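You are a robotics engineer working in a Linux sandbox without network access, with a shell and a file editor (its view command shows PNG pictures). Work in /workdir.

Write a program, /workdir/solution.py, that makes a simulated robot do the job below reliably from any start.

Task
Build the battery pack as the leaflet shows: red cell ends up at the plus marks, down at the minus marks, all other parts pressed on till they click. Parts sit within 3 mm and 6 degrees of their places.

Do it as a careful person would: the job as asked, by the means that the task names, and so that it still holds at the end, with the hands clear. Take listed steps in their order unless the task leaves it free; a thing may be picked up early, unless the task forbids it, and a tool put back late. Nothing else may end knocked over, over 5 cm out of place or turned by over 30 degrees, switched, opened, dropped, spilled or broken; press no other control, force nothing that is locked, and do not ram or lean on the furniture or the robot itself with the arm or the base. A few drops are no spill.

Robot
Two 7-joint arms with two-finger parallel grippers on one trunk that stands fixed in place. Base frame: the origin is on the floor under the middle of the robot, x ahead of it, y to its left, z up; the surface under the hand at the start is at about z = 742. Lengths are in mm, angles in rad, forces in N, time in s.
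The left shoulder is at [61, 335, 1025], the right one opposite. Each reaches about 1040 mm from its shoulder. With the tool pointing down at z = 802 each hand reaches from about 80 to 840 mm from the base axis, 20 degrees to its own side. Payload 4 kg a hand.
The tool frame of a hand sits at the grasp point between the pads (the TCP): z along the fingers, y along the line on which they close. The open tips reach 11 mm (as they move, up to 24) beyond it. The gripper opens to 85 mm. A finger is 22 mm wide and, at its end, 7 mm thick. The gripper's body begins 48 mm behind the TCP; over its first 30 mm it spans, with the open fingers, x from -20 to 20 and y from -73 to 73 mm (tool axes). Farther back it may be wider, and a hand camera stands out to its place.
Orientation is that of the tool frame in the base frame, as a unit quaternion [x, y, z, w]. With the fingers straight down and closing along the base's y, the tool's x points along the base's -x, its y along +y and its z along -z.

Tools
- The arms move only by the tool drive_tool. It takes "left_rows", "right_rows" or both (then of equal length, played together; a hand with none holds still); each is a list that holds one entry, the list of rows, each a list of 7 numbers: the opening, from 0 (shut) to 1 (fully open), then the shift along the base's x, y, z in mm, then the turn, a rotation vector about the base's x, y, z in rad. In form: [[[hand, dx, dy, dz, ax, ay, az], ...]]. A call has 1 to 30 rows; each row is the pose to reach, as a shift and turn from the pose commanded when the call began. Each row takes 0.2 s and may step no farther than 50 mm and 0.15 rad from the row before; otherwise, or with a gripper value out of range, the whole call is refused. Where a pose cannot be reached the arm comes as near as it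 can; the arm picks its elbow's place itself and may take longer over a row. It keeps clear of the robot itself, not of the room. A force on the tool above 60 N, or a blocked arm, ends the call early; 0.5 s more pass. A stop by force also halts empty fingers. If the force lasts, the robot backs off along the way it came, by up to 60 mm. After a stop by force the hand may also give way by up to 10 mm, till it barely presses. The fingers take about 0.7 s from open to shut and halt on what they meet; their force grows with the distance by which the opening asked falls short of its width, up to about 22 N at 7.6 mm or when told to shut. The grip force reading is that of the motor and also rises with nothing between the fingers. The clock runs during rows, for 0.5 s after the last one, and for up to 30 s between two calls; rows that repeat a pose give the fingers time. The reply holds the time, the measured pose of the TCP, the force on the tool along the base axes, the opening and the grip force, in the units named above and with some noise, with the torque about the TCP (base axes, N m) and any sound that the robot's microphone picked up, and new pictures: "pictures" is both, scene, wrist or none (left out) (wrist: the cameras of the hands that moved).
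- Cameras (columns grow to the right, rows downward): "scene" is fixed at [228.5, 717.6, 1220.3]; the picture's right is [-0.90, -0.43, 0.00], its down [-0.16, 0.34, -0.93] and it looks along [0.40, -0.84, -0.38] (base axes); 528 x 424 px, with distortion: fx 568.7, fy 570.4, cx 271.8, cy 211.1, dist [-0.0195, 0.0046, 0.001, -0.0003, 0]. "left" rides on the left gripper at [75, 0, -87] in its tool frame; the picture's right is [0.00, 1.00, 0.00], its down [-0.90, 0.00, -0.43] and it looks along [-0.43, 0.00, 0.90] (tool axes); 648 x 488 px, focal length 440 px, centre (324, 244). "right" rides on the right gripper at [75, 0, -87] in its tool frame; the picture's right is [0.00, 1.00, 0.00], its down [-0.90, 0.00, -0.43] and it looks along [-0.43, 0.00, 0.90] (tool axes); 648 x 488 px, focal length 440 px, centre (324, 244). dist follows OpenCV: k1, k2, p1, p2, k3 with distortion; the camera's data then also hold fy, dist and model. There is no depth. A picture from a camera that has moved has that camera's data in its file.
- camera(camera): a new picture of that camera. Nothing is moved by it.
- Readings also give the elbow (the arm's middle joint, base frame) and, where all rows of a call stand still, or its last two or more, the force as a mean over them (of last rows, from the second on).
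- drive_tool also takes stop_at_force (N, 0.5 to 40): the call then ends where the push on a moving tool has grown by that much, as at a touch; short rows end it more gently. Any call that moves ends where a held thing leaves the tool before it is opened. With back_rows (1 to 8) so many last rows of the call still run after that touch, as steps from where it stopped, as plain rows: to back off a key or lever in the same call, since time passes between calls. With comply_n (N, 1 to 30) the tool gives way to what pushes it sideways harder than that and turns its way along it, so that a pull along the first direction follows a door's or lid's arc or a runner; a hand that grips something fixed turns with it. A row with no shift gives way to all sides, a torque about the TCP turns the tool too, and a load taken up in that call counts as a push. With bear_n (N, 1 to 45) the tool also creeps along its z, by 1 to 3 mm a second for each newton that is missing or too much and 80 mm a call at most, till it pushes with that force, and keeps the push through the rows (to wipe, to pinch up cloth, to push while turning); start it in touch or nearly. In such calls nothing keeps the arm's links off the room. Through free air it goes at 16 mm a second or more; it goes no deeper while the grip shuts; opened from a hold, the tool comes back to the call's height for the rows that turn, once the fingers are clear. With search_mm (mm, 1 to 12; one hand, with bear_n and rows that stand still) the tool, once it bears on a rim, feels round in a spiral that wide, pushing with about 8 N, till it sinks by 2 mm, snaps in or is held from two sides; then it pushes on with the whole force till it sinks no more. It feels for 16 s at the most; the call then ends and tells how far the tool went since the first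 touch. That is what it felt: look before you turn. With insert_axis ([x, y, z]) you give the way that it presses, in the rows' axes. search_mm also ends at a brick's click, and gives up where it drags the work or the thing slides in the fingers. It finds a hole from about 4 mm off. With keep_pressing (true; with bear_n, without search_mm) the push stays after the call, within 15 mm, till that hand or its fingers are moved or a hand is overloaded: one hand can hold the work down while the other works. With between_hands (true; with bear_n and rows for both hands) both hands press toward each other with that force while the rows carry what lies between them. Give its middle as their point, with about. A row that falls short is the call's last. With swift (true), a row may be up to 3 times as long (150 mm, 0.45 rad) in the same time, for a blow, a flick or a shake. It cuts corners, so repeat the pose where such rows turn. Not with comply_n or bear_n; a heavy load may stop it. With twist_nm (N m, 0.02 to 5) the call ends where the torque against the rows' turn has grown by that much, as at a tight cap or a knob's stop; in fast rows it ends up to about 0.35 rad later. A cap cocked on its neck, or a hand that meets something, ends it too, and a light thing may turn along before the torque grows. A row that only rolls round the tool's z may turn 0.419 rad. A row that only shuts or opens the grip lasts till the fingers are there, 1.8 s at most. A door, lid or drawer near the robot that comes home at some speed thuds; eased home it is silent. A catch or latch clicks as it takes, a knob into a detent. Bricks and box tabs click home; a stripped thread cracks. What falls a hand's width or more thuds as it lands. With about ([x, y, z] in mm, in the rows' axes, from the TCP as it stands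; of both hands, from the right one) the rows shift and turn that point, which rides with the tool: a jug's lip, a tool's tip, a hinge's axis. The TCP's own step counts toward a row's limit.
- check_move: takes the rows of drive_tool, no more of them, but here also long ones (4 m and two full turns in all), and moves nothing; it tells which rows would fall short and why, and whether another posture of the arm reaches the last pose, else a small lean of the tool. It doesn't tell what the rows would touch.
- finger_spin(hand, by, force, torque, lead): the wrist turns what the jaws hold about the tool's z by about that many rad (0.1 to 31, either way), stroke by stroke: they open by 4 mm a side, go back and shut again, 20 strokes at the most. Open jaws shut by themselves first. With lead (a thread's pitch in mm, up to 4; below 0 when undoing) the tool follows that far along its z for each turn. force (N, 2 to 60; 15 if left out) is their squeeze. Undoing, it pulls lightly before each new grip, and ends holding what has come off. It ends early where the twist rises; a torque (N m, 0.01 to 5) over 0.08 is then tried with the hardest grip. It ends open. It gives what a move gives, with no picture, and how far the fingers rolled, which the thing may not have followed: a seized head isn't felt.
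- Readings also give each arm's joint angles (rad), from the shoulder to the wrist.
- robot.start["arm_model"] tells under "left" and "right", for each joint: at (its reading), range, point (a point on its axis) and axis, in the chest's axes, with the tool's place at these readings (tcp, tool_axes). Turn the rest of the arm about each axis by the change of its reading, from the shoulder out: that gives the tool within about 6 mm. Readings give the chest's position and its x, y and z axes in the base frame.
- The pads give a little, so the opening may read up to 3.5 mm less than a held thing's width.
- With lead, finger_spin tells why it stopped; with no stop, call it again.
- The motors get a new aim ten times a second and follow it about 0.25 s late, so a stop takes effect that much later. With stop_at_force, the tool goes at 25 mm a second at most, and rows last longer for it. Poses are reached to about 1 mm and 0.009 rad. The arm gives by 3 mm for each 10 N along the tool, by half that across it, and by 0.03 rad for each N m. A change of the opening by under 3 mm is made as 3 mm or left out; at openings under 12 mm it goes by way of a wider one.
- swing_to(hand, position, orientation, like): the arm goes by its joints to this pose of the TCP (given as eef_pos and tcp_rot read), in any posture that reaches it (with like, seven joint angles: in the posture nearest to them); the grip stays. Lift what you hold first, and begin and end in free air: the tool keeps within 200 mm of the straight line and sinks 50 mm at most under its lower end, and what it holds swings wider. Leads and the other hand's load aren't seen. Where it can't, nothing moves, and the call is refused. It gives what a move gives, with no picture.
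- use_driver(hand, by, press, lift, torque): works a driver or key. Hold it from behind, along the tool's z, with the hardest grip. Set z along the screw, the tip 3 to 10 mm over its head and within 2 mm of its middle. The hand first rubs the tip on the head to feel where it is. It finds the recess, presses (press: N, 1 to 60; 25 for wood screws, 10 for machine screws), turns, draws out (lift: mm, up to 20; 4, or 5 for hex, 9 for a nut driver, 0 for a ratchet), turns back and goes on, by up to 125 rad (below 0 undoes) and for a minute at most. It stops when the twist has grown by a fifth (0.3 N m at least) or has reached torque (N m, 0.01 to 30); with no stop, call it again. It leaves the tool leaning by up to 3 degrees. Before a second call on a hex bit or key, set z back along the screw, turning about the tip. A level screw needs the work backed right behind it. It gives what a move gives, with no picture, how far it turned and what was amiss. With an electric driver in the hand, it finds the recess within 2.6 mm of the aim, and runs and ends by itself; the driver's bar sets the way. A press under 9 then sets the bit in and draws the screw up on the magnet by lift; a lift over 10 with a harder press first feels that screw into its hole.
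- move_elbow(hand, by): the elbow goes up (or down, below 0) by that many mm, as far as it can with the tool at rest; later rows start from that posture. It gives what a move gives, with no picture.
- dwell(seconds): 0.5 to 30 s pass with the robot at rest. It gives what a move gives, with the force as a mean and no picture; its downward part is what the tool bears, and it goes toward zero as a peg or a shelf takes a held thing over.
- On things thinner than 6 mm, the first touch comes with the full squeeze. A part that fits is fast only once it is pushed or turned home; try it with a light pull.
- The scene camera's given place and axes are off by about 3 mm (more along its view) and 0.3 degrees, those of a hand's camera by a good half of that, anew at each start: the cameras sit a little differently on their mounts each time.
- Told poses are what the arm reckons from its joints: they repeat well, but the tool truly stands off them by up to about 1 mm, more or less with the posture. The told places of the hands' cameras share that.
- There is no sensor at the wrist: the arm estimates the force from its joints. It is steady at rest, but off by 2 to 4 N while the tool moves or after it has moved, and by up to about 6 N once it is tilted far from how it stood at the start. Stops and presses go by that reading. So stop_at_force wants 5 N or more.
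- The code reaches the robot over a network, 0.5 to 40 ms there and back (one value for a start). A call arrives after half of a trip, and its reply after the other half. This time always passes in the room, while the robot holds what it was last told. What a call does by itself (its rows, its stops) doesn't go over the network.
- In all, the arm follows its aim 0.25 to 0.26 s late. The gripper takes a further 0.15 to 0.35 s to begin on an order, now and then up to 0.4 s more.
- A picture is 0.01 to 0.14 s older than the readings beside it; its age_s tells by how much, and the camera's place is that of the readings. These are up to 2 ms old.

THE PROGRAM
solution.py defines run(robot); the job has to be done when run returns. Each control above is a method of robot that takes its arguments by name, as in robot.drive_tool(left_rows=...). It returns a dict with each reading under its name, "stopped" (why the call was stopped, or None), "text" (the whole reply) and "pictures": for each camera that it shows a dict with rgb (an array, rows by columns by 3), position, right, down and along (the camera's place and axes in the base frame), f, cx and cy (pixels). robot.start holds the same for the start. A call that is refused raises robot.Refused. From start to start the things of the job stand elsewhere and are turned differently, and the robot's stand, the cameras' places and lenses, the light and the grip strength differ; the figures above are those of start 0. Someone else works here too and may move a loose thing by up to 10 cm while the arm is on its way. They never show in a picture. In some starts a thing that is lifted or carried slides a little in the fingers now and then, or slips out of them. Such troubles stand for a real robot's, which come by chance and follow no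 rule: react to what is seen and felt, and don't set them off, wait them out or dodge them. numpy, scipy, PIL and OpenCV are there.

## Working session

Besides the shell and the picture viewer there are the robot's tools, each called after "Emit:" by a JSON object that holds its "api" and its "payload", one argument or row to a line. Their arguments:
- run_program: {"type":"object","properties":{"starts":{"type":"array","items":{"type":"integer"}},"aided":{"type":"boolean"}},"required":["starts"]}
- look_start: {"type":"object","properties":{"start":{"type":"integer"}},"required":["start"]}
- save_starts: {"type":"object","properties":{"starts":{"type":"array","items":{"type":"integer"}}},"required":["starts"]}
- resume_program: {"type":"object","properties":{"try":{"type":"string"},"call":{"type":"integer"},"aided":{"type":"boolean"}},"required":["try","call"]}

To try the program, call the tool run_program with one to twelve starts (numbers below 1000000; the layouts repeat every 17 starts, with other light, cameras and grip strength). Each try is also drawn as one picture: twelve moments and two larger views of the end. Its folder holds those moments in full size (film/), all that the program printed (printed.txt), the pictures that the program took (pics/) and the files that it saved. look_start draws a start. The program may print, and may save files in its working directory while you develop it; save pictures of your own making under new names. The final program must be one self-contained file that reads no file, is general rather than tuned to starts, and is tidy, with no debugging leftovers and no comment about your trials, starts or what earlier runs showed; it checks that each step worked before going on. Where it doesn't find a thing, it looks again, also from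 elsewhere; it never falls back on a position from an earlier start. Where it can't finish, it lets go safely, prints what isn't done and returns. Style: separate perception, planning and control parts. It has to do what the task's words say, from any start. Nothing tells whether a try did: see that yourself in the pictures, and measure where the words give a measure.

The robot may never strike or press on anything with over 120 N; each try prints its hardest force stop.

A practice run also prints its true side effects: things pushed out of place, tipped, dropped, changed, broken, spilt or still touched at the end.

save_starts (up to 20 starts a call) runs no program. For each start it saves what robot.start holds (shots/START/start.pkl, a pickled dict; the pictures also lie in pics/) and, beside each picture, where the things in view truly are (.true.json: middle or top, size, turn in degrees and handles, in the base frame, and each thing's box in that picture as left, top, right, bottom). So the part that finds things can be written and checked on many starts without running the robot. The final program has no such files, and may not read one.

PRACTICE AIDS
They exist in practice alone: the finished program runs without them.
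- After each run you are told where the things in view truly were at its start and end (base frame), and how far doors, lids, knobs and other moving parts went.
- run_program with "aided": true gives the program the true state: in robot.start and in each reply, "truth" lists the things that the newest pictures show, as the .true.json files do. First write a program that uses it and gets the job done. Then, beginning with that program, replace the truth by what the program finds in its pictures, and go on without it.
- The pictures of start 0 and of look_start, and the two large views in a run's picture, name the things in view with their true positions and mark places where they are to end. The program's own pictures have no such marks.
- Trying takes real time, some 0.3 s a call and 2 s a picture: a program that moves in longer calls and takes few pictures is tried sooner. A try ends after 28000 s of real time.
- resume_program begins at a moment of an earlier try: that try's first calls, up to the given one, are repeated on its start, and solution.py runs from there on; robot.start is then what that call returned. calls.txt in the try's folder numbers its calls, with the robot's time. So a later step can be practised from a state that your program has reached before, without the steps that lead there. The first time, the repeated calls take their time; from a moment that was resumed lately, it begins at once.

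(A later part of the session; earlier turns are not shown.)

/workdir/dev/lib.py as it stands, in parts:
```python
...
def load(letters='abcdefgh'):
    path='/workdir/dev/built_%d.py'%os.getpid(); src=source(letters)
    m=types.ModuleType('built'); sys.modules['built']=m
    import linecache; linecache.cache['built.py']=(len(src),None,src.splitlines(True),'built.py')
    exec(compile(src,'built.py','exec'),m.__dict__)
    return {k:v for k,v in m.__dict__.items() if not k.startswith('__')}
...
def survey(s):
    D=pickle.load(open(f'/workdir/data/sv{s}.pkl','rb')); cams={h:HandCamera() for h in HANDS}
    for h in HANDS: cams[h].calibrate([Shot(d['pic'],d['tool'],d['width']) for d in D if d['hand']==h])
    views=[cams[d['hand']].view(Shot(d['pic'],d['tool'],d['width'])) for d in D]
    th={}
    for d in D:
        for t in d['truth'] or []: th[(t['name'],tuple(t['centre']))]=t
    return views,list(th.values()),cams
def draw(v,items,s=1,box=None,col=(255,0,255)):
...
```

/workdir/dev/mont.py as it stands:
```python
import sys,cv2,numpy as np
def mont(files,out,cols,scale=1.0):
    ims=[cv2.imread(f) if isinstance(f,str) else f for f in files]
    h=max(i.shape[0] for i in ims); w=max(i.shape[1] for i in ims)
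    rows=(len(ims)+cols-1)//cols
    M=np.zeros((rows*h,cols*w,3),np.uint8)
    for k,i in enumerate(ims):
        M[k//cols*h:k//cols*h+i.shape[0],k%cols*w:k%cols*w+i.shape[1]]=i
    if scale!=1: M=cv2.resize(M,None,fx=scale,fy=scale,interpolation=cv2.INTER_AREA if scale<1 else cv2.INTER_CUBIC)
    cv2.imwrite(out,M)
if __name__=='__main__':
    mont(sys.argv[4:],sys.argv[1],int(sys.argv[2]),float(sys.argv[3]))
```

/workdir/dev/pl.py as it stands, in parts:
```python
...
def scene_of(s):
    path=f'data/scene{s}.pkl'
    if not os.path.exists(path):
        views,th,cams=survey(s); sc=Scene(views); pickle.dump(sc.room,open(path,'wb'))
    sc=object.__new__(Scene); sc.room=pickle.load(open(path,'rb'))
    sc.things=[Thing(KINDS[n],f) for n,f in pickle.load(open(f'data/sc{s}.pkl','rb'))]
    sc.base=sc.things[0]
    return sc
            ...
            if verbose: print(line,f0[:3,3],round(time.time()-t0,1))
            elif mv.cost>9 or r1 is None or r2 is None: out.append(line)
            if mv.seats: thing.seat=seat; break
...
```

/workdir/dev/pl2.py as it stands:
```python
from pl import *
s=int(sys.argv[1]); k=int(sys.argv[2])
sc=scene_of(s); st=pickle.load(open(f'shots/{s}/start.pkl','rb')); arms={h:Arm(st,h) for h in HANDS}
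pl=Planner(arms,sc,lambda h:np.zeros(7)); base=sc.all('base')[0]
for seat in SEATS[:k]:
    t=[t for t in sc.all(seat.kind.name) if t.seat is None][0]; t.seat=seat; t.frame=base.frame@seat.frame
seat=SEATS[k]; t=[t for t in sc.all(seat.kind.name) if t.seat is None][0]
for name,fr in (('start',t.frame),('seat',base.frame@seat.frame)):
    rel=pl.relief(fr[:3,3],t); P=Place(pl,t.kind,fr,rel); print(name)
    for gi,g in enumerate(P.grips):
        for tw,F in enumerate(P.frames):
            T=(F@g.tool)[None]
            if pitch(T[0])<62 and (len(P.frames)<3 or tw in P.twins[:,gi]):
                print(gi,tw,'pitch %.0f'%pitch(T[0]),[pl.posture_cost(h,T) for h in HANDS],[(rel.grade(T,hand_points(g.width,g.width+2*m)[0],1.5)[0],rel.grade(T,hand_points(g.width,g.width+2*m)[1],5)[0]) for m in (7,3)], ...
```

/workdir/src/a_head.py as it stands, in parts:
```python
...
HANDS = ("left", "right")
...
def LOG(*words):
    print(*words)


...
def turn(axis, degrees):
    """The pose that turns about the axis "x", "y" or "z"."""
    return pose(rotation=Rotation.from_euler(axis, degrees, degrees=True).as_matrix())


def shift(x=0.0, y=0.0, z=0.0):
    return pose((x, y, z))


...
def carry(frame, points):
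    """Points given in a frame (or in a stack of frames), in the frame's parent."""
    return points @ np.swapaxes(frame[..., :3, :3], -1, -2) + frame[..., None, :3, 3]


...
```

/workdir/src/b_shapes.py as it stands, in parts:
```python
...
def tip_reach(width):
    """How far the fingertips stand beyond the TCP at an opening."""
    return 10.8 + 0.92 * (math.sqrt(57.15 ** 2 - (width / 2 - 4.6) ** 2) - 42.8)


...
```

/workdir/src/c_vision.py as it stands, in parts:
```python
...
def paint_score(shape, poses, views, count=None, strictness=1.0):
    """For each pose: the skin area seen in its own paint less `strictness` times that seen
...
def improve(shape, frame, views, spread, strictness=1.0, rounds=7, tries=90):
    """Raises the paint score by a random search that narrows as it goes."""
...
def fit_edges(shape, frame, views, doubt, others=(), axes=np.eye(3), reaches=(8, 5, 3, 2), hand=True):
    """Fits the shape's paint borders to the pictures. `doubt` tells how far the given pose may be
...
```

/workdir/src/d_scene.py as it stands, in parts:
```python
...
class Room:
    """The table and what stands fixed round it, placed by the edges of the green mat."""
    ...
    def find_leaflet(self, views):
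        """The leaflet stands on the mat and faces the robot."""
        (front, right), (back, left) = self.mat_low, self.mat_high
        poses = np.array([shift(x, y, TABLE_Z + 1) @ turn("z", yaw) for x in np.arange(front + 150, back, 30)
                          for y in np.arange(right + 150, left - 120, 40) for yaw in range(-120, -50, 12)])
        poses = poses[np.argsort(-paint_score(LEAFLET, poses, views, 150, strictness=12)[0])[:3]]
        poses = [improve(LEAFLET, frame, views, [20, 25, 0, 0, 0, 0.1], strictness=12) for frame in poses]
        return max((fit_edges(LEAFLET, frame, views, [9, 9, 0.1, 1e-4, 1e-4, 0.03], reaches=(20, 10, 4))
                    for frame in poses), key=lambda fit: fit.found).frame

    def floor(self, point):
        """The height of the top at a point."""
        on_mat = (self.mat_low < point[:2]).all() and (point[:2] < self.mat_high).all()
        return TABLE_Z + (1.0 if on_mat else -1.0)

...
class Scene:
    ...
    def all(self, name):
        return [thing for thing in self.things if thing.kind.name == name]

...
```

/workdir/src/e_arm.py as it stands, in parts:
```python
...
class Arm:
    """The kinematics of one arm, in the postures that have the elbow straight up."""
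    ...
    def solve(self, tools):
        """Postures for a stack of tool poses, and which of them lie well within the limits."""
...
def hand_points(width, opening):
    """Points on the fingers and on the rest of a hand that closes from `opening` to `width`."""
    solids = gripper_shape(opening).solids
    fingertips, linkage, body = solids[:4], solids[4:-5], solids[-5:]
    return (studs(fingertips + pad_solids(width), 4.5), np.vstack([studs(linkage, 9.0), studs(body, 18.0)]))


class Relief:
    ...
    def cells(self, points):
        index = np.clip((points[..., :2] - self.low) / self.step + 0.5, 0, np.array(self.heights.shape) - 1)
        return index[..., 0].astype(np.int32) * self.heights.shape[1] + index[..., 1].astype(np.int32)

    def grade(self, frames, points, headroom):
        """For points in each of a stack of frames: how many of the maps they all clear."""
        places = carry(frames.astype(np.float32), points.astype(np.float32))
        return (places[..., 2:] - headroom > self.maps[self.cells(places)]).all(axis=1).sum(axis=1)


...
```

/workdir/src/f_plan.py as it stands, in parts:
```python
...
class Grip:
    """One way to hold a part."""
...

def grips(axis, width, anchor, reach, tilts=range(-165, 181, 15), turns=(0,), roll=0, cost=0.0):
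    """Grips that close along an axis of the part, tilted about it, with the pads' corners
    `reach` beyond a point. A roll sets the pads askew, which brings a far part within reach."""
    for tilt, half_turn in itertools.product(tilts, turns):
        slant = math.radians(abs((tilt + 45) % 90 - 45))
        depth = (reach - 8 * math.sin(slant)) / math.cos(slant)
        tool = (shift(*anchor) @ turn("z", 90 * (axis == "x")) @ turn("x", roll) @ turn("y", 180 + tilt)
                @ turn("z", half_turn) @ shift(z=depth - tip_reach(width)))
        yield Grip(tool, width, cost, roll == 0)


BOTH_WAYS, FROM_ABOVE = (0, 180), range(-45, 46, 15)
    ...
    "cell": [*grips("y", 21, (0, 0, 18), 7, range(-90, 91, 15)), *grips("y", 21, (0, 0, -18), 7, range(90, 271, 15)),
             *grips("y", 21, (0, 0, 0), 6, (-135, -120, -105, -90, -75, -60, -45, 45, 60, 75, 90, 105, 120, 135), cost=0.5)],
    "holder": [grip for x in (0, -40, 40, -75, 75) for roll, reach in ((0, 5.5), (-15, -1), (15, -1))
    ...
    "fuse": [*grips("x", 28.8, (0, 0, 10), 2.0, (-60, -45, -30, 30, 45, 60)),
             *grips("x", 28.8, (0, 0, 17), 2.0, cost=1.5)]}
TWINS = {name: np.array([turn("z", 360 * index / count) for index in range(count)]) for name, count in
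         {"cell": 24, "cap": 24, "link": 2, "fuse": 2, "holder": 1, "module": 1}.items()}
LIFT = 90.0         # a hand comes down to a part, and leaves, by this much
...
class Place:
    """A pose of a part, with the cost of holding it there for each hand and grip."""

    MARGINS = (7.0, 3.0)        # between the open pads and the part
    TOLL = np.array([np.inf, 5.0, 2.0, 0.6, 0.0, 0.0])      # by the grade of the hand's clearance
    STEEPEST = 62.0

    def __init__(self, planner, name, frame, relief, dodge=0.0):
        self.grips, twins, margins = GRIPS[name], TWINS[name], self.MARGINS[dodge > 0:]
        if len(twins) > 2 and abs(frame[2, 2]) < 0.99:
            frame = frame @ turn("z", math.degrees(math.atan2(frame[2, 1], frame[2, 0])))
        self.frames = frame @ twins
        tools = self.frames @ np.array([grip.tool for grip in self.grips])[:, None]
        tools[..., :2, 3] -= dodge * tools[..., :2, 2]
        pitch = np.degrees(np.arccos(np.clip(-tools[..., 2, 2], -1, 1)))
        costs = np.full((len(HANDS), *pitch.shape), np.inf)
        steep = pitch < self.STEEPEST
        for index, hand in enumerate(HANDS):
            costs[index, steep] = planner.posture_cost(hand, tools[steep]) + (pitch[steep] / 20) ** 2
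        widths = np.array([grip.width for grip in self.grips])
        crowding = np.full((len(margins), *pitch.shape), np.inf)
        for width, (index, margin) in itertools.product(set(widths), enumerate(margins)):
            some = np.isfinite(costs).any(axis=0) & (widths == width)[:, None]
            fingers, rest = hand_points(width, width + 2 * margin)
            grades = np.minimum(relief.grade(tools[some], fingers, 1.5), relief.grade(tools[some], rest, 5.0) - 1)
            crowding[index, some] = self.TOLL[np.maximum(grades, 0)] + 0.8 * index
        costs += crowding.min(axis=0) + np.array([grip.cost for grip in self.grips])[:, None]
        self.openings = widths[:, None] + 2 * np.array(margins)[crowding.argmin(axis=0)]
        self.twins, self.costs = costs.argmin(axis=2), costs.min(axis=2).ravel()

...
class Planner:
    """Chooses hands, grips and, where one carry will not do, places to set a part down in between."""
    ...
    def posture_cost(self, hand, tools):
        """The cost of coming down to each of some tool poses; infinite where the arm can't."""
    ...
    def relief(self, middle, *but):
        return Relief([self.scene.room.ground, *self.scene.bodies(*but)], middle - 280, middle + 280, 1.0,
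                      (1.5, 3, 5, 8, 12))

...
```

```bash
cd /workdir && sed -i 's/P=Place(pl,t.kind,fr,rel)/P=Place(pl,t.kind.name,fr,rel)/; s/seat=SEATS\[k\]; t=\[t for t in sc.all(seat.kind.name) if t.seat is None\]\[0\]/seat=SEATS[k]; t=[t for t in sc.all(seat.kind.name) if t.seat is None][int(sys.argv[3]) if len(sys.argv)>3 else 0]; print(t.frame[:3,3], sc.room.fixtures[2][1][:3], sc.room.mat_low,sc.room.mat_high)/' dev/pl2.py; python dev/pl2.py 3 7 | sed 's/np.int64//g; s/array//g' | head -24; python dev/pl2.py 15 13 | sed 's/np.int64//g; s/array//g' | head -36
```

```text
[684.81   2.19 741.87] [[  -0.05    1.      0.    756.1 ]
 [  -1.     -0.05    0.   -100.04]
 [   0.     -0.      1.    741.99]] [ 458. -430.] [978. 278.]
start
0 0 pitch 45 [([0.17]), ([inf])] [((0), (0)), ((0), (0))] low 745.3
1 0 pitch 45 [([0.31]), ([inf])] [((0), (0)), ((0), (0))] low 745.3
2 0 pitch 30 [([0.22]), ([inf])] [((0), (0)), ((0), (0))] low 745.3
3 0 pitch 30 [([0.25]), ([inf])] [((0), (0)), ((0), (0))] low 745.3
4 0 pitch 15 [([0.28]), ([inf])] [((0), (0)), ((0), (0))] low 745.3
5 0 pitch 15 [([0.19]), ([inf])] [((0), (0)), ((0), (0))] low 745.3
6 0 pitch 0 [([1.71]), ([1.69])] [((0), (0)), ((0), (0))] low 745.3
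7 0 pitch 0 [([1.55]), ([1.82])] [((0), (0)), ((0), (0))] low 745.3
8 0 pitch 15 [([inf]), ([0.21])] [((0), (0)), ((0), (0))] low 745.3
9 0 pitch 15 [([inf]), ([0.27])] [((0), (0)), ((0), (0))] low 745.3
10 0 pitch 30 [([inf]), ([0.25])] [((0), (0)), ((0), (0))] low 745.3
11 0 pitch 30 [([inf]), ([0.22])] [((0), (0)), ((0), (0))] low 745.3
12 0 pitch 45 [([inf]), ([1.98])] [((0), (0)), ((0), (0))] low 745.3
13 0 pitch 45 [([inf]), ([1.85])] [((0), (0)), ((0), (0))] low 745.3
14 0 pitch 47 [([0.22]), ([inf])] [((0), (0)), ((0), (0))] low 745.8
15 0 pitch 47 [([0.25]), ([inf])] [((0), (0)), ((0), (0))] low 745.8
16 0 pitch 33 [([inf]), ([inf])] [((0), (0)), ((0), (0))] low 745.9
17 0 pitch 33 [([inf]), ([inf])] [((0), (0)), ((0), (0))] low 745.9
18 0 pitch 21 [([inf]), ([inf])] [((0), (0)), ((0), (0))] low 746.0
19 0 pitch 21 [([inf]), ([inf])] [((0), (0)), ((0), (0))] low 746.0
[ 803.08 -368.77  746.02] [[ -0.06   1.     0.   853.51]
 [ -1.    -0.06   0.   -75.29]
 [  0.    -0.     1.   741.98]] [ 458. -530.] [978. 178.]
start
0 1 pitch 28 [([inf]), ([0.16])] [((5), (0)), ((5), (0))] low 744.6
1 1 pitch 43 [([inf]), ([0.6])] [((5), (0)), ((5), (0))] low 744.7
2 1 pitch 58 [([inf]), ([1.24])] [((0), (0)), ((0), (0))] low 739.8
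3 0 pitch 58 [([inf]), ([0.91])] [((0), (0)), ((0), (0))] low 739.8
4 0 pitch 43 [([inf]), ([0.45])] [((5), (0)), ((5), (0))] low 744.7
5 0 pitch 28 [([inf]), ([0.31])] [((5), (0)), ((5), (0))] low 744.6
7 1 pitch 62 [([inf]), ([inf])] [((0), (0)), ((0), (0))] low 739.4
8 1 pitch 47 [([inf]), ([inf])] [((5), (3)), ((5), (3))] low 744.1
9 1 pitch 32 [([inf]), ([inf])] [((5), (5)), ((5), (5))] low 744.3
10 1 pitch 17 [([inf]), ([inf])] [((5), (5)), ((5), (5))] low 744.3
11 1 pitch 2 [([inf]), ([inf])] [((5), (4)), ((5), (4))] low 744.3
12 1 pitch 13 [([inf]), ([0.1])] [((5), (0)), ((5), (0))] low 744.9
13 1 pitch 28 [([inf]), ([0.17])] [((5), (0)), ((5), (0))] low 744.9
14 1 pitch 43 [([inf]), ([0.62])] [((5), (0)), ((5), (0))] low 744.9
15 1 pitch 58 [([inf]), ([1.24])] [((0), (0)), ((0), (0))] low 740.1
19 0 pitch 58 [([inf]), ([0.91])] [((0), (0)), ((0), (0))] low 740.1
20 0 pitch 43 [([inf]), ([0.47])] [((5), (0)), ((5), (0))] low 744.9
21 0 pitch 28 [([inf]), ([0.3])] [((5), (0)), ((5), (0))] low 744.9
22 0 pitch 13 [([inf]), ([0.37])] [((5), (0)), ((5), (0))] low 744.9
23 0 pitch 2 [([inf]), ([inf])] [((5), (4)), ((5), (4))] low 744.3
24 0 pitch 17 [([inf]), ([inf])] [((5), (5)), ((5), (5))] low 744.3
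25 0 pitch 32 [([inf]), ([inf])] [((5), (5)), ((5), (5))] low 744.3
26 0 pitch 47 [([inf]), ([inf])] [((5), (3)), ((5), (3))] low 744.1
27 0 pitch 62 [([inf]), ([inf])] [((0), (0)), ((0), (0))] low 739.4
seat
0 0 pitch 60 [([0.68]), ([inf])] [((0), (0)), ((0), (0))] low 751.8
0 1 pitch 60 [([inf]), ([inf])] [((0), (0)), ((0), (0))] low 751.8
1 0 pitch 45 [([0.5]), ([1.03])] [((0), (4)), ((0), (4))] low 756.6
1 1 pitch 45 [([inf]), ([inf])] [((0), (4)), ((0), (4))] low 756.6
2 0 pitch 30 [([0.2]), ([0.53])] [((0), (0)), ((0), (0))] low 756.6
2 1 pitch 30 [([inf]), ([inf])] [((0), (0)), ((0), (0))] low 756.6
3 0 pitch 30 [([inf]), ([inf])] [((0), (0)), ((0), (0))] low 756.6Traceback (most recent call last):
  File "/workdir/dev/pl2.py", line 14, in <module>
    print(gi,tw,'pitch %.0f'%pitch(T[0]),[pl.posture_cost(h,T) for h in HANDS],[(rel.grade(T,hand_points(g.width,g.width+2*m)[0],1.5)[0],rel.grade(T,hand_points(g.width,g.width+2*m)[1],5)[0]) for m in (7,3)],'low %.1f'%carry(T[0],hand_points(g.width,g.width+6)[0])[:,2].min())
    ~~~~~^^^^^^^^^^^^^^^^^^^^^^^^^^^^^^^^^^^^^^^^^^^^^^^^^^^^^^^^^^^^^^^^^^^^^^^^^^^^^^^^^^^^^^^^^^^^^^^^^^^^^^^^^^^^^^^^^^^^^^^^^^^^^^^^^^^^^^^^^^^^^^^^^^^^^^^^^^^^^^^^^^^^^^^^^^^^^^^^^^^^^^^^^^^^^^^^^^^^^^^^^^^^^^^^^^^^^^^^^^^^^^^^^^^^^^^^^^^^^^^^^^^^^^^^^^^^^^^^^^^^^^^^^^^
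BrokenPipeError: [Errno 32] Broken pipe
```

```bash
cd /workdir && cat > dev/l2.py <<'EOF'
from lib import *
s=int(sys.argv[1]); views,th,cams=survey(s); r=Room(views); T=r.fixtures[2][1]
print(T[:3,3],[t for t in th if 'leaf' in t['name']])
ims=[draw(v,[(LEAFLET,T)]) for v in views]
h=[np.hstack([cv2.resize(i,None,fx=.6,fy=.6,interpolation=cv2.INTER_AREA) for i in (ims+[ims[0]*0]*2)[k:k+4]]) for k in (0,4,8)]
cv2.imwrite('dev/m1.png',np.vstack(h))
EOF
python dev/l2.py 3; python - <<'EOF'
import sys; sys.path.insert(0,'/workdir/dev')
from pl import *
for s in range(17):
    r=scene_of(s).room; T=r.fixtures[2][1]; print(s,T[:2,3]-r.mat_low,np.degrees(np.arctan2(T[1,0],T[0,0])).round())
EOF
```

```text
[ 756.1  -100.04  741.99] [{'name': 'leaflet', 'centre': [828.0, -94.0, 875.0], 'size': [420.0, 193.0, 265.0], 'yaw': -89.0, 'tilt': 0, 'foot_top_z': [742.0, 1007.0]}]
0 [388.5  412.68] -85.0
1 [363.58 395.4 ] -89.0
2 [388.18 264.63] -86.0
3 [298.1  329.96] -93.0
4 [376.94 364.18] -91.0
5 [384.18 313.6 ] -96.0
6 [395.28 412.75] -92.0
7 [377.46 366.94] -94.0
8 [372.38 384.79] -87.0
9 [387.37 418.23] -89.0
10 [395.04 401.93] -93.0
11 [390.89 442.33] -89.0
12 [396.67 332.6 ] -91.0
13 [396.73 428.71] -89.0
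14 [402.98 277.63] -90.0
15 [395.51 454.71] -93.0
16 [395.76 434.83] -93.0
```

View /workdir/dev/m1.png

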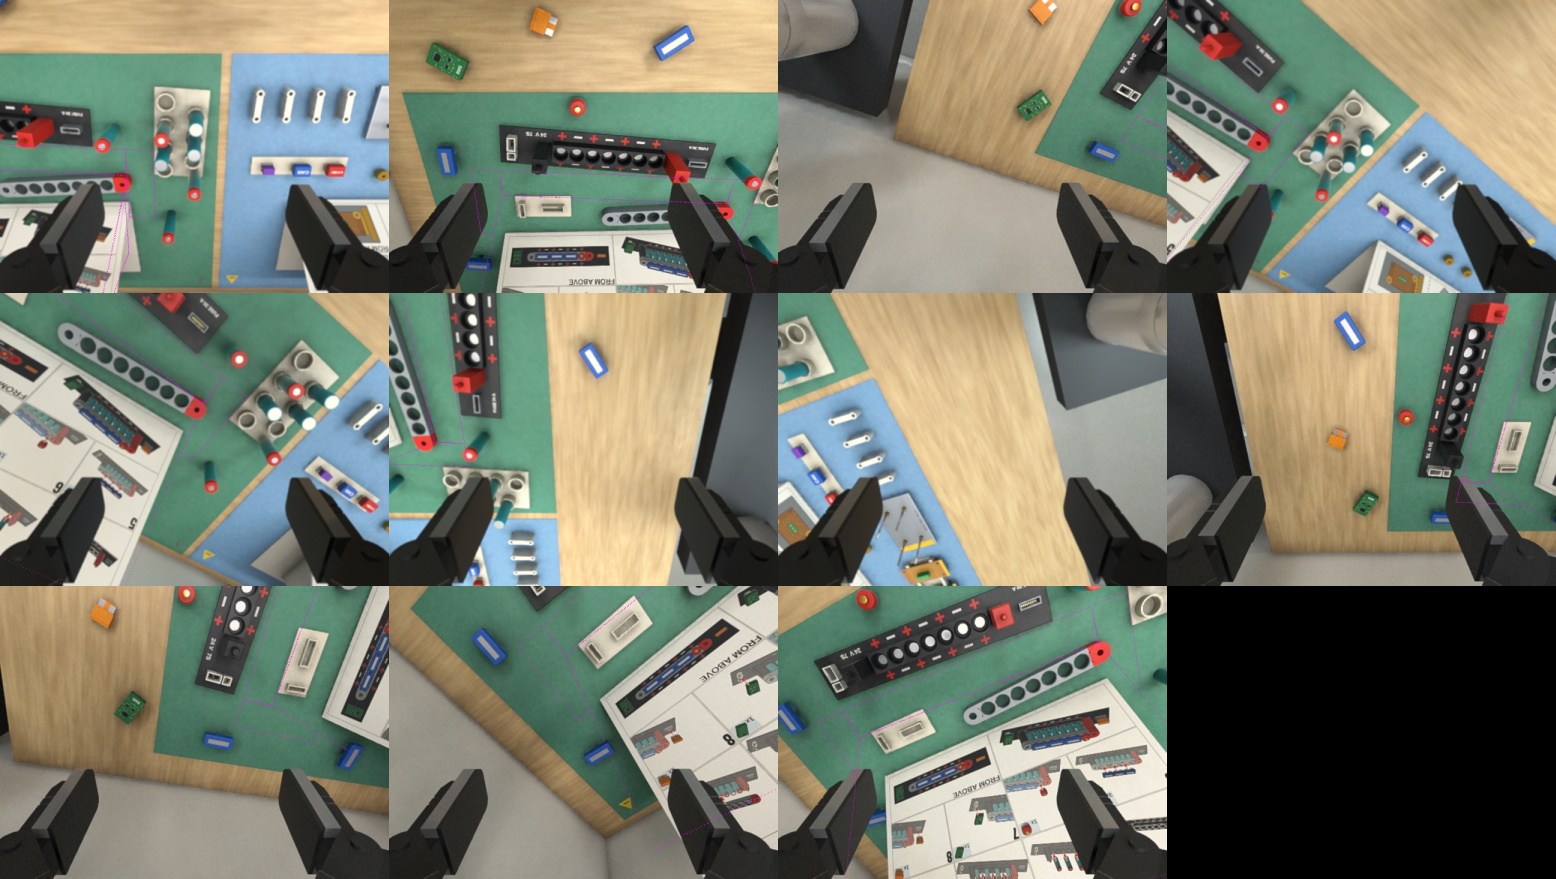

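```bash
cd /workdir && cat > dev/l3.py <<'EOF'
from lib import *
for s in map(int,sys.argv[1:]):
    views,th,cams=survey(s); t0=time.time(); r=Room(views); T=r.fixtures[2][1]
    t=[t for t in th if 'leaf' in t['name']]
    if not t:
        import glob
        t=[x for f in glob.glob(f'shots/{s}/pics/*.true.json') for x in json.load(open(f)) if 'leaf' in str(x)]
    sc,seen=paint_score(LEAFLET,T[None],views,300,1)
    print(s,T[:2,3],'err',T[:2,3]-t[0]['centre'][:2] if t else None,np.degrees(np.arctan2(T[1,0],T[0,0])).round()-t[0]['yaw'] if t else None,'ratio %.3f'%(sc/seen)[0],round(time.time()-t0,1))
EOF
python - <<'EOF'
p='/workdir/src/d_scene.py'; s=open(p).read()
old=s[s.index("        poses = poses[np.argsort(-paint_score(LEAFLET"):s.index("    def floor(self")]
new='''        scores, fits = paint_score(LEAFLET, poses, views, 150, strictness=30)[0], []
        for _ in range(4):
            guess = poses[scores.argmax()]
            scores[np.linalg.norm((poses - guess)[:, :2, 3], axis=1) < 55] = -np.inf
            guess = improve(LEAFLET, guess, views, [20, 25, 0, 0, 0, 0.1], strictness=30)
            fits.append(fit_edges(LEAFLET, guess, views, [9, 9, 0.1, 1e-4, 1e-4, 0.03], reaches=(20, 10, 4)))
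            LOG('leaflet', fits[-1].frame[:2, 3].round(), round(fits[-1].found, 2))
        return max(fits, key=lambda fit: fit.found).frame

'''
s=s.replace(old,new); open(p,'w').write(s)
EOF
(python dev/l3.py 0 1 2 3 4 5 6 7 8 > /tmp/a.txt 2>&1 &  python dev/l3.py 9 10 11 12 13 14 15 16 > /tmp/b.txt 2>&1; wait); cat /tmp/a.txt /tmp/b.txt | tr '\n' ' ' | sed 's/leaflet//g; s/\(ratio [0-9.]* [0-9.]*\)/\1\n/g'
```

```text
 [847. -17.] 0.56  [847. -17.] 0.56  [816. -56.] 0.05  [ 875. -159.] 0.06 0 [846.56 -17.32] err [2.56 0.68] 0.0 ratio 0.955 1.1
  [819. 175.] 0.29  [823. -98.] 0.39  [822. -35.] 0.56  [819. 174.] 0.29 1 [821.58 -34.6 ] err [3.58 0.4 ] 0.0 ratio 0.891 1.1
  [ 946. -265.] 0.58  [ 946. -265.] 0.58  [1041.  -46.] 0.14  [1394.  -96.] 0.0 2 [ 946.19 -265.39] err None None ratio 0.947 0.6
  [ 803. -137.] 0.06  [ 755. -100.] 0.12  [877.   0.] 0.08  [831. -95.] 0.54 3 [831.25 -94.82] err [ 3.25 -0.82] 0.0 ratio 0.853 1.2
  [ 887. -114.] 0.54  [ 887. -114.] 0.55  [ 887. -114.] 0.55  [ 959. -315.] 0.08 4 [ 887.   -113.82] err [6.   0.18] 0.0 ratio 0.894 0.7
  [ 842. -116.] 0.58  [872.  -3.] 0.04  [ 780. -152.] 0.05  [ 842. -116.] 0.57 5 [ 842.19 -116.4 ] err [1.19 0.6 ] 0.0 ratio 0.934 0.9
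  [853. -17.] 0.53  [853. -17.] 0.53  [879. -57.] 0.05  [ 956. -213.] 0.09 6 [853.29 -17.3 ] err [ 1.29 -0.3 ] 0.0 ratio 0.755 0.9
  [ 836. -163.] 0.56  [ 764. -170.] 0.15  [ 836. -163.] 0.56  [937. -26.] 0.05 7 [ 835.51 -163.07] err [ 3.51 -0.07] 1.0 ratio 0.911 0.8
  [ 830. -145.] 0.5  [ 830. -145.] 0.51  [ 863. -338.] 0.08  [887.   5.] 0.05 8 [ 830.33 -145.11] err [ 3.33 -0.11] 0.0 ratio 0.857 0.6
  [845. -12.] 0.55  [845. -12.] 0.55  [844.  53.] 0.37  [ 905. -109.] 0.07 9 [845.39 -11.91] err [4.39 1.09] 0.0 ratio 0.914 1.4
  [853. -28.] 0.53  [853. -28.] 0.53  [955. 163.] 0.06  [853. -28.] 0.53 10 [852.96 -27.91] err [ 2.96 -0.91] 0.0 ratio 0.901 1.1
  [949. -40.] 0.57  [949. -40.] 0.57  [1442. -188.] 0.0  [949. -40.] 0.57 11 [948.85 -39.63] err [ 4.85 -0.63] 0.0 ratio 0.884 0.5
  [855. -97.] 0.55  [855. -97.] 0.55  [858. -18.] 0.39  [965. 129.] 0.08 12 [855.13 -97.49] err [3.13 1.51] 0.0 ratio 0.845 0.7
  [955.  -1.] 0.51  [910.  36.] 0.06  [1390. -197.] 0.0  [955.  -1.] 0.51 13 [954.76  -1.2 ] err None None ratio 0.738 0.5
  [ 914. -200.] 0.5  [996. -20.] 0.06  [ 914. -200.] 0.51  [982. -23.] 0.06 14 [ 913.8  -200.27] err [ 0.8  -0.27] 0.0 ratio 0.875 0.7
  [853. -75.] 0.49  [853. -75.] 0.49  [ 849. -212.] 0.16  [854. -57.] 0.42 15 [853.39 -75.08] err [ 4.39 -5.08] 0.0 ratio 0.832 1.5
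  [954.   5.] 0.54  [ 997. -159.] 0.05  [914. -51.] 0.06  [1432. -178.] 0.0 16 [953.79   4.83] err None None ratio 0.914 0.6
 
```

```bash
cd /workdir && python - <<'EOF'
p='/workdir/src/d_scene.py'; s=open(p).read()
s=s.replace("""        for _ in range(4):
            guess = poses[scores.argmax()]""","""        while len(fits) < 10 and all(fit.found < 0.47 for fit in fits):
            guess = poses[scores.argmax()]""")
s=s.replace("""            LOG('leaflet', fits[-1].frame[:2, 3].round(), round(fits[-1].found, 2))
""","")
open(p,'w').write(s)
EOF
rm data/scene*.pkl; cat > dev/pl3.py <<'EOF'
from pl import *
sc=scene_of(15); t=sc.all('fuse')[0]; print(t.frame)
for th in sc.things: print(th.kind.name,th.middle)
st=pickle.load(open(f'shots/15/start.pkl','rb')); arms={h:Arm(st,h) for h in HANDS}
pl=Planner(arms,sc,lambda h:np.zeros(7)); rel=pl.relief(t.frame[:3,3],t)
for gi,tw in ((12,1),(22,0)):
    g=GRIPS['fuse'][gi]; T=t.frame@TWINS['fuse'][tw]@g.tool; print(T)
    p=hand_points(g.width,g.width+6)[1]; P=carry(T,p); bad=P[:,2]-5<rel.maps[rel.cells(P)][:,1]; print(p[bad][::5],P[bad][::5])
EOF
python dev/pl3.py
```

```text
[[  -0.54    0.03   -0.84  803.08]
 [  -0.84   -0.02    0.54 -368.77]
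 [  -0.      1.      0.03  746.02]
 [   0.      0.      0.      1.  ]]
base [ 546.5  -205.35  783.97]
holder [ 432.43 -115.75  749.12]
rack [624.13  74.49 751.76]
stand [ 675.14 -329.87  749.92]
cell [683.02  48.85 781.03]
cell [602.99  50.04 781.05]
cell [623.19  97.31 781.05]
cell [642.75  49.13 781.03]
cell [583.32  97.42 781.03]
cell [635.97 207.67 775.05]
cell [326.24 -39.64 775.05]
link [ 519.77 -545.64  751.53]
link [ 545.52 -455.89  753.5 ]
link [ 409.96 -469.78  751.46]
module [ 669.16 -135.57  752.02]
fuse [ 789.64 -360.1   746.57]
cap [ 658.17 -487.91  756.51]
[[   0.82   -0.54    0.19  784.38]
 [  -0.53   -0.84   -0.12 -356.71]
 [   0.23   -0.     -0.97  769.3 ]
 [   0.      0.      0.      1.  ]]
[[-13.5  -70.91 -82.19]] [[ 796.18 -279.95  846.33]]
[[  -0.82    0.54    0.19  784.38]
 [   0.53    0.84   -0.12 -356.71]
 [  -0.23    0.     -0.97  769.3 ]
 [   0.      0.      0.      1.  ]]
[[  6.75  70.91 -82.19]] [[ 801.7  -283.51  847.86]]
```

```bash
cd /workdir && python - <<'EOF'
p='/workdir/src/f_plan.py'; s=open(p).read()
s=s.replace("""    for tilt, half_turn in itertools.product(tilts, turns):
""","""    closing = {"x": turn("z", 90), "y": np.eye(4), "z": turn("y", 90) @ turn("z", 90)}[axis]
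    for tilt, half_turn in itertools.product(tilts, turns):
""")
s=s.replace("""shift(*anchor) @ turn("z", 90 * (axis == "x")) @ turn("x", roll) @ turn("y", 180 + tilt)
                @ turn("z", half_turn) @ shift""","""shift(*anchor) @ closing @ turn("x", roll) @ turn("y", 180 + tilt) @ turn("z", half_turn)
                @ shift""")
s=s.replace("""(-135, -120, -105, -90, -75, -60, -45, 45, 60, 75, 90, 105, 120, 135), cost=0.5)],""","""[side * tilt for side in (-1, 1) for tilt in range(45, 136, 15)], cost=0.5),
             *grips("z", 70, (0, 0, 0), 6, (0,), BOTH_WAYS, cost=4.0)],""")
s=s.replace("""*grips("x", 28.8, (0, 0, 17), 2.0, cost=1.5)]}""","""*grips("x", 28.8, (0, 0, 17), 2.0, cost=1.5), *grips("z", 32, (0, 0, 16), 2.0, cost=5.0)]}""")
s=s.replace("""    TOLL = np.array([np.inf, 5.0, 2.0, 0.6, 0.0, 0.0])      # by the grade of the hand's clearance
""","""    FINGER_TOLL = np.array([np.inf, 5.0, 2.0, 0.6, 0.0, 0.0])       # by the grade of their clearance
    BODY_TOLL = np.array([np.inf, 12.0, 5.0, 2.0, 0.6, 0.0])
""")
s=s.replace("""            fingers, rest = hand_points(width, width + 2 * margin)
            grades = np.minimum(relief.grade(tools[some], fingers, 1.5), relief.grade(tools[some], rest, 5.0) - 1)
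            crowding[index, some] = self.TOLL[np.maximum(grades, 0)] + 0.8 * index
""","""            fingers, body = hand_points(width, width + 2 * margin)
            crowding[index, some] = 0.8 * index + np.maximum(self.FINGER_TOLL[relief.grade(tools[some], fingers, 1.5)],
                                                             self.BODY_TOLL[relief.grade(tools[some], body, 4.0)])
""")
open(p,'w').write(s)
EOF
sed -i 's/mv.cost>9/mv.cost>21/' dev/pl.py
(python dev/pl.py 0 1 2 3 4 5 6 7 8 > /tmp/a.txt 2>&1 &  python dev/pl.py 9 10 11 12 13 14 15 16 > /tmp/b.txt 2>&1; wait); cat /tmp/a.txt /tmp/b.txt | sed 's/fuse . c3[0-5] [^;]*;\?//'; grep -h -i "click\|sound" runs/*/printed.txt | sort | uniq -c | head
```

```text
== 0 7 
== 1 6 
== 2 6 holder l c21 p45/45 w31+14/14 r1/1; 
== 3 8 FAIL a link; 
== 4 6 
== 5 5 
== 6 15 cell r c24 p45/45 w21+14/14 r1/2 ->table [556.  64.]
== 7 6 
== 8 25 cell l c28 p0/0 w21+14/14 r1/2 ->table [ 320. -172.]; cell l c28 p13/15 w21+14/14 r1/2 ->table [ 320. -172.]; 
== 9 20 cell l c30 p0/0 w21+14/14 r1/1 ->table [500.  44.]
== 10 7 
== 11 7 
== 12 17 cell l c28 p0/0 w21+14/14 r1/2 ->table [ 396. -244.]
== 13 9 holder r c26 p21/21 w31+14/14 r1/1 ->table [480. 128.]; link r c21 p30/30 w50+14/14 r1/2 ->table [480. 128.]; 
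== 14 6 
== 15 6 fuse r c42 p15/15 w32+14/14 r1/2 ->table [408.  22.]
== 16 28 cell l c29 p0/0 w21+14/14 r1/1 ->table [456.  16.]; cell l c29 p15/15 w21+14/14 r2/1 ->table [480. 124.]; holder l c24 p15/15 w31+14/14 r1/2 ->table [ 528. -212.]; 
```

```bash
cd /workdir && python dev/pl2.py 3 10 0 | sed 's/np.int64//g; s/array//g' | head -36; python - <<'EOF'
import sys; sys.path.insert(0,'/workdir/dev')
from pl import *
sc=scene_of(3)
for t in sc.all('link'): print(t.frame[:3])
EOF
```

```text
[ 808.95 -368.75  742.  ] [[  0.02   1.     0.   831.25]
 [ -1.     0.02   0.   -94.82]
 [  0.    -0.     1.   742.04]] [ 458. -430.] [978. 278.]
start
7 0 pitch 60 [([inf]), ([inf])] [((5), (0)), ((5), (0))] low 750.3
7 1 pitch 60 [([inf]), ([inf])] [((5), (0)), ((5), (0))] low 750.3
8 0 pitch 45 [([inf]), ([inf])] [((5), (0)), ((5), (0))] low 754.5
8 1 pitch 45 [([inf]), ([inf])] [((5), (0)), ((5), (0))] low 754.5
9 0 pitch 30 [([inf]), ([inf])] [((5), (0)), ((5), (0))] low 754.5
9 1 pitch 30 [([inf]), ([inf])] [((5), (0)), ((5), (0))] low 754.5
10 0 pitch 15 [([inf]), ([inf])] [((5), (0)), ((5), (0))] low 754.5
10 1 pitch 15 [([inf]), ([inf])] [((5), (0)), ((5), (0))] low 754.5
11 0 pitch 0 [([inf]), ([inf])] [((5), (3)), ((5), (3))] low 754.5
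11 1 pitch 0 [([inf]), ([inf])] [((5), (0)), ((5), (0))] low 754.5
12 0 pitch 15 [([inf]), ([inf])] [((5), (0)), ((5), (0))] low 754.5
12 1 pitch 15 [([inf]), ([inf])] [((5), (1)), ((5), (1))] low 754.5
13 0 pitch 30 [([inf]), ([inf])] [((5), (0)), ((5), (0))] low 754.5
13 1 pitch 30 [([inf]), ([inf])] [((5), (0)), ((5), (0))] low 754.5
14 0 pitch 45 [([inf]), ([inf])] [((5), (0)), ((5), (0))] low 754.5
14 1 pitch 45 [([inf]), ([inf])] [((5), (0)), ((5), (0))] low 754.5
15 0 pitch 60 [([inf]), ([inf])] [((5), (0)), ((5), (0))] low 750.3
15 1 pitch 60 [([inf]), ([inf])] [((5), (0)), ((5), (0))] low 750.3
31 0 pitch 60 [([inf]), ([inf])] [((5), (0)), ((5), (0))] low 750.3
31 1 pitch 60 [([inf]), ([inf])] [((5), (0)), ((5), (0))] low 750.3
32 0 pitch 45 [([inf]), ([inf])] [((5), (0)), ((5), (0))] low 754.5
32 1 pitch 45 [([inf]), ([inf])] [((5), (0)), ((5), (0))] low 754.5
33 0 pitch 30 [([inf]), ([inf])] [((5), (0)), ((5), (0))] low 754.5
33 1 pitch 30 [([inf]), ([inf])] [((5), (0)), ((5), (0))] low 754.5
34 0 pitch 15 [([inf]), ([inf])] [((5), (0)), ((5), (0))] low 754.5
34 1 pitch 15 [([inf]), ([inf])] [((5), (0)), ((5), (0))] low 754.5
35 0 pitch 0 [([inf]), ([inf])] [((5), (0)), ((5), (0))] low 754.5
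35 1 pitch 0 [([inf]), ([inf])] [((5), (0)), ((5), (0))] low 754.5
36 0 pitch 15 [([inf]), ([0.01])] [((5), (0)), ((5), (0))] low 754.5
36 1 pitch 15 [([inf]), ([inf])] [((5), (0)), ((5), (0))] low 754.5
37 0 pitch 30 [([inf]), ([0.01])] [((5), (0)), ((5), (0))] low 754.5
37 1 pitch 30 [([inf]), ([inf])] [((5), (0)), ((5), (0))] low 754.5
[[   1.      0.04    0.    567.57]
 [  -0.04    1.     -0.   -379.5 ]
 [  -0.      0.      1.    741.97]]
[[ -0.56  -0.83  -0.   386.53]
 [  0.83  -0.56  -0.   -30.46]
 [  0.    -0.     1.   739.96]]
[[   0.08   -1.      0.    808.95]
 [   1.      0.08   -0.   -368.75]
 [   0.      0.      1.    742.  ]]
```

```bash
cd /workdir && cat > dev/pl3.py <<'EOF'
from pl import *
sc=scene_of(3); t=sc.all('link')[2]
st=pickle.load(open(f'shots/3/start.pkl','rb')); arms={h:Arm(st,h) for h in HANDS}
pl=Planner(arms,sc,lambda h:np.zeros(7)); rel=pl.relief(t.frame[:3,3],t)
for gi,tw in ((36,0),(37,0),(37,1),(38,0),(34,1),(33,1)):
    g=GRIPS['link'][gi]; T=t.frame@TWINS['link'][tw]@g.tool; print(gi,tw,T[:3,2],T[:3,0],pl.posture_cost('right',T[None]),arms['right'].solve(T[None]))
    p=hand_points(g.width,g.width+6)[1]; P=carry(T,p); bad=P[:,2]-4<rel.maps[rel.cells(P)][:,0]; print(np.c_[p,P,rel.maps[rel.cells(P)][:,0]][bad][:3])
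for s in (3,15):
    for t in survey(s)[1]:
        if 'leaf' in t['name']: print(t)
EOF
python dev/pl3.py
```

```text
36 0 [ 0.26 -0.02 -0.97] [ 0.96 -0.08  0.26] [0.01] (array([[-0.05,  1.12, -0.  ,  0.88,  0.01,  0.88, -0.04]]), array([ True]))
[[ -13.5   -64.67  -58.01  781.58 -301.52  828.96  825.18]
 [ -13.5   -62.03  -41.58  785.59 -304.51  813.09  832.63]
 [ -13.5   -60.71  -33.37  787.6  -306.01  805.16  836.37]]
37 0 [ 0.5  -0.04 -0.87] [ 0.86 -0.07  0.5 ] [0.01] (array([[-0.04,  0.99, -0.  ,  1.32,  0.07,  0.31, -0.1 ]]), array([ True]))
[[ -13.5   -62.03  -41.58  771.34 -303.3   805.56  804.29]
 [ -13.5   -60.71  -33.37  775.32 -304.96  798.45  811.82]
 [ -13.5   -59.39  -25.16  779.3  -306.62  791.33  819.31]]
37 1 [-0.5   0.04 -0.87] [-0.86  0.07  0.5 ] [inf] (array([[-0.06,  1.55, -0.  ,  0.  , -0.02,  2.12,  3.11]]), array([False]))
[[ -13.5    69.95  -90.87  882.34 -304.82  848.23 1004.48]
 [  -6.75   69.95  -90.87  876.51 -304.32  851.61 1004.8 ]
 [   0.     69.95  -90.87  870.69 -303.82  854.98  993.49]]
38 0 [ 0.7  -0.06 -0.71] [ 0.7  -0.06  0.71] [inf] (array([[-0.04,  0.98, -0.  ,  1.61,  3.  ,  0.23, -3.04]]), array([False]))
[[ -13.5   -60.71  -33.37  764.47 -304.03  788.74  792.94]
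 [ -13.5   -59.39  -25.16  770.14 -305.84  782.93  802.32]
 [  -6.75  -59.39  -25.16  774.9  -306.25  787.7   811.74]]
34 1 [ 0.26 -0.02 -0.97] [-0.96  0.08 -0.26] [inf] (array([[-0.05,  1.12, -0.  ,  0.88,  0.01,  0.88,  3.1 ]]), array([False]))
[[ -13.5    61.27  -77.82  802.17 -306.69  855.08  862.82]
 [ -13.5    67.31  -74.44  803.56 -300.75  851.81  866.84]
 [ -13.5    65.99  -66.23  805.56 -302.24  843.88  870.59]]
33 1 [ 0.5  -0.04 -0.87] [-0.86  0.07 -0.5 ] [inf] (array([[-0.04,  0.99, -0.  ,  1.32,  0.07,  0.31,  3.04]]), array([False]))
[[ -13.5    64.67  -58.01  786.68 -301.96  833.29  834.64]
 [ -13.5    62.03  -41.58  794.64 -305.28  819.06  849.62]
 [ -13.5    60.71  -33.37  798.61 -306.95  811.94  857.15]]
{'name': 'leaflet', 'centre': [828.0, -94.0, 875.0], 'size': [420.0, 193.0, 265.0], 'yaw': -89.0, 'tilt': 0, 'foot_top_z': [742.0, 1007.0]}
{'name': 'leaflet', 'centre': [849.0, -70.0, 875.0], 'size': [420.0, 193.0, 265.0], 'yaw': -93.0, 'tilt': 0, 'foot_top_z': [742.0, 1007.0]}
```

```bash
cd /workdir && python - <<'EOF'
p='/workdir/src/f_plan.py'; s=open(p).read()
old=s[s.index("def grips(axis"):s.index("TWINS = {")]
new='''def grips(axis, width, anchor, reach, tilts=range(-165, 181, 15), turns=(0,), rolls=(0,), cost=0.0):
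    """Grips that close along an axis of the part, tilted about it, with the pads' corners
    `reach` beyond a point. A roll sets the pads askew, which brings a far part within reach."""
    closing = {"x": turn("z", 90), "y": np.eye(4), "z": turn("y", 90) @ turn("z", 90)}[axis]
    for tilt, half_turn, roll in itertools.product(tilts, turns, rolls):
        slant = math.radians(abs((tilt + 45) % 90 - 45))
        depth = (reach - 8 * math.sin(slant)) / math.cos(slant)
        tool = (shift(*anchor) @ closing @ turn("x", roll) @ turn("y", 180 + tilt) @ turn("z", half_turn)
                @ shift(z=depth - tip_reach(width)))
        yield Grip(tool, width, cost + abs(roll) / 4, roll == 0)


BOTH_WAYS, ASKEW = (0, 180), (-15, 15)
FROM_ABOVE, FROM_ASIDE = range(-45, 46, 15), [*range(-135, -44, 15), *range(45, 136, 15)]
GRIPS = {
    "cell": [*grips("y", 21, (0, 0, 18), 7, range(-90, 91, 15)),
             *grips("y", 21, (0, 0, -18), 7, range(90, 271, 15)),
             *grips("y", 21, (0, 0, 0), 6, FROM_ASIDE, cost=0.5),
             *grips("z", 70, (0, 0, 0), 6, (0,), BOTH_WAYS, cost=4.0)],
    "holder": [grip for x in (0, -40, 40, -75, 75) for rolls, reach in (((0,), 5.5), (ASKEW, -1))
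               for grip in grips("y", 31, (x, 0, 9), reach, FROM_ABOVE, BOTH_WAYS, rolls, cost=abs(x) / 20)],
    "link": [*grips("y", 22.6, (0, 0, 16), 3.5), *grips("x", 50, (0, 0, 16), 3.5, cost=1.0),
             *grips("y", 22.6, (0, 0, 16), 3.5, FROM_ABOVE, rolls=ASKEW)],
    "cap": [*grips("y", 24, (0, 0, 16), 3.5)],
    "module": [*grips("x", 30, (0, 0, 14), 3.5, turns=BOTH_WAYS), *grips("y", 50, (0, 0, 14), 3.5, turns=BOTH_WAYS),
               *grips("x", 30, (0, 0, 14), 3.5, FROM_ABOVE, BOTH_WAYS, ASKEW)],
    "fuse": [*grips("x", 28.8, (0, 0, 10), 2.0, (-60, -45, -30, 30, 45, 60)),
             *grips("x", 28.8, (0, 0, 17), 2.0, cost=1.5), *grips("z", 32, (0, 0, 16), 2.0, cost=5.0)],
    "press": [*grips("y", 0, (0, 0, 0), -2.5, range(-30, 31, 10))]}
'''
s=s.replace(old,new)
s=s.replace('''"holder": 1, "module": 1}''','''"holder": 1, "module": 1, "press": 24}''')
open(p,'w').write(s)
EOF
python dev/pl.py 3; grep -h -o "stopped.*" runs/009_start0/printed.txt | head -3; sed -n 1,30p runs/009_start0/printed.txt; ls runs/009_start0; head -20 runs/009_start0/calls.txt
```

```text
== 3 6 link r c23 p15/15 w23+14/14 r2/2 ->table [320.  52.]; fuse r c32 p2/2 w29+14/14 r1/1 ->table [404. 142.]
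stopped in row 8 (left hand): the force on the tool changed by as much as was asked; the commanded pose now lies on the row's line, as far along as the tool got
stopped in row 8 (left hand): the force on the tool changed by as much as was asked; the commanded pose now lies on the row's line, as far along as the tool got [] 16.5
stopped in row 5 (left hand): the force on the tool changed by as much as was asked; the commanded pose now lies on the row's line, as far along as the tool got
grip [494.4, 125.6, 811.5] [-0.7, 1.5, -2.1] [-0.34, -0.14, -0.05] 21.2 None [] 10.4
above [567.4, -31.4, 840.4] [-0.7, 1.6, -3.2] [-0.31, -0.21, 0.01] 21.2 None [] 14.1
-- left [  0.   0. -30.] [0. 0. 0.] {'stop_at_force': 6} 
 time_s: 16.5
left_eef_pos: [567.3, -31.4, 816.5]
left_tcp_rot: [0.714, -0.7, 0.001, 0.001]
left_contact_force: [-0.8, -0.2, -0.2]
left_moment: [-0.23, -0.21, 0.08]
left_width: 21.2
left_grasp_force: 22.0
left_joint angles: [0.557, 0.958, -0.129, 1.089, 0.115, 1.1, 0.866]
left_elbow: [354.1, 153.1, 1267.9]
right_eef_pos: [400.1, -350.4, 1050.1]
right_tcp_rot: [0.708, 0.706, -0.002, 0.0]
right_contact_force: [0.0, 0.3, -1.0]
right_moment: [-0.07, -0.08, 0.06]
right_width: 85.2
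right_grasp_force: 0.0
right_joint angles: [-0.447, 0.112, -0.431, 1.74, 0.052, 1.302, 1.573]
right_elbow: [98.1, -355.0, 1443.1]
left joints allow a turn about the tool's z of: [2.618, -4.538]
chest position: [0.1, -0.0, 1024.7]
chest axes: [[1.0, 0.0, 0.0], [0.0, 1.0, 0.0], [0.0, 0.0, 1.0]]
stopped in row 8 (left hand): the force on the tool changed by as much as was asked; the commanded pose now lies on the row's line, as far along as the tool got
touch [567.3, -31.4, 816.5] [-0.8, -0.2, -0.2] [-0.23, -0.21, 0.08] 21.2 stopped in row 8 (left hand): the force on the tool changed by as much as was asked; the commanded pose now lies on the row's line, as far along as the tool got [] 16.5
-- left [  0.   0. -12.] [0. 0. 0.] {'stop_at_force': 25} 
 time_s: 18.2
left_eef_pos: [567.6, -31.7, 816.2]
left_tcp_rot: [0.714, -0.7, 0.004, -0.001]
left_contact_force: [-4.2, 3.0, 16.6]
calls.txt
film
film.png
pics
printed.txt
shot001.pkl
shot002.pkl
shot003.pkl
solution.py
1 3.1 s drive_tool
2 6.0 s drive_tool
3 7.5 s drive_tool
4 8.4 s drive_tool
5 9.5 s drive_tool
6 10.4 s drive_tool
7 11.6 s drive_tool
8 13.2 s drive_tool
9 14.1 s drive_tool
10 14.1 s camera
11 16.5 s drive_tool
12 18.2 s drive_tool
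13 20.4 s drive_tool
14 21.3 s drive_tool
15 23.0 s drive_tool
16 24.1 s drive_tool
17 25.4 s drive_tool
18 26.3 s drive_tool
19 27.6 s drive_tool
20 29.3 s drive_tool
```

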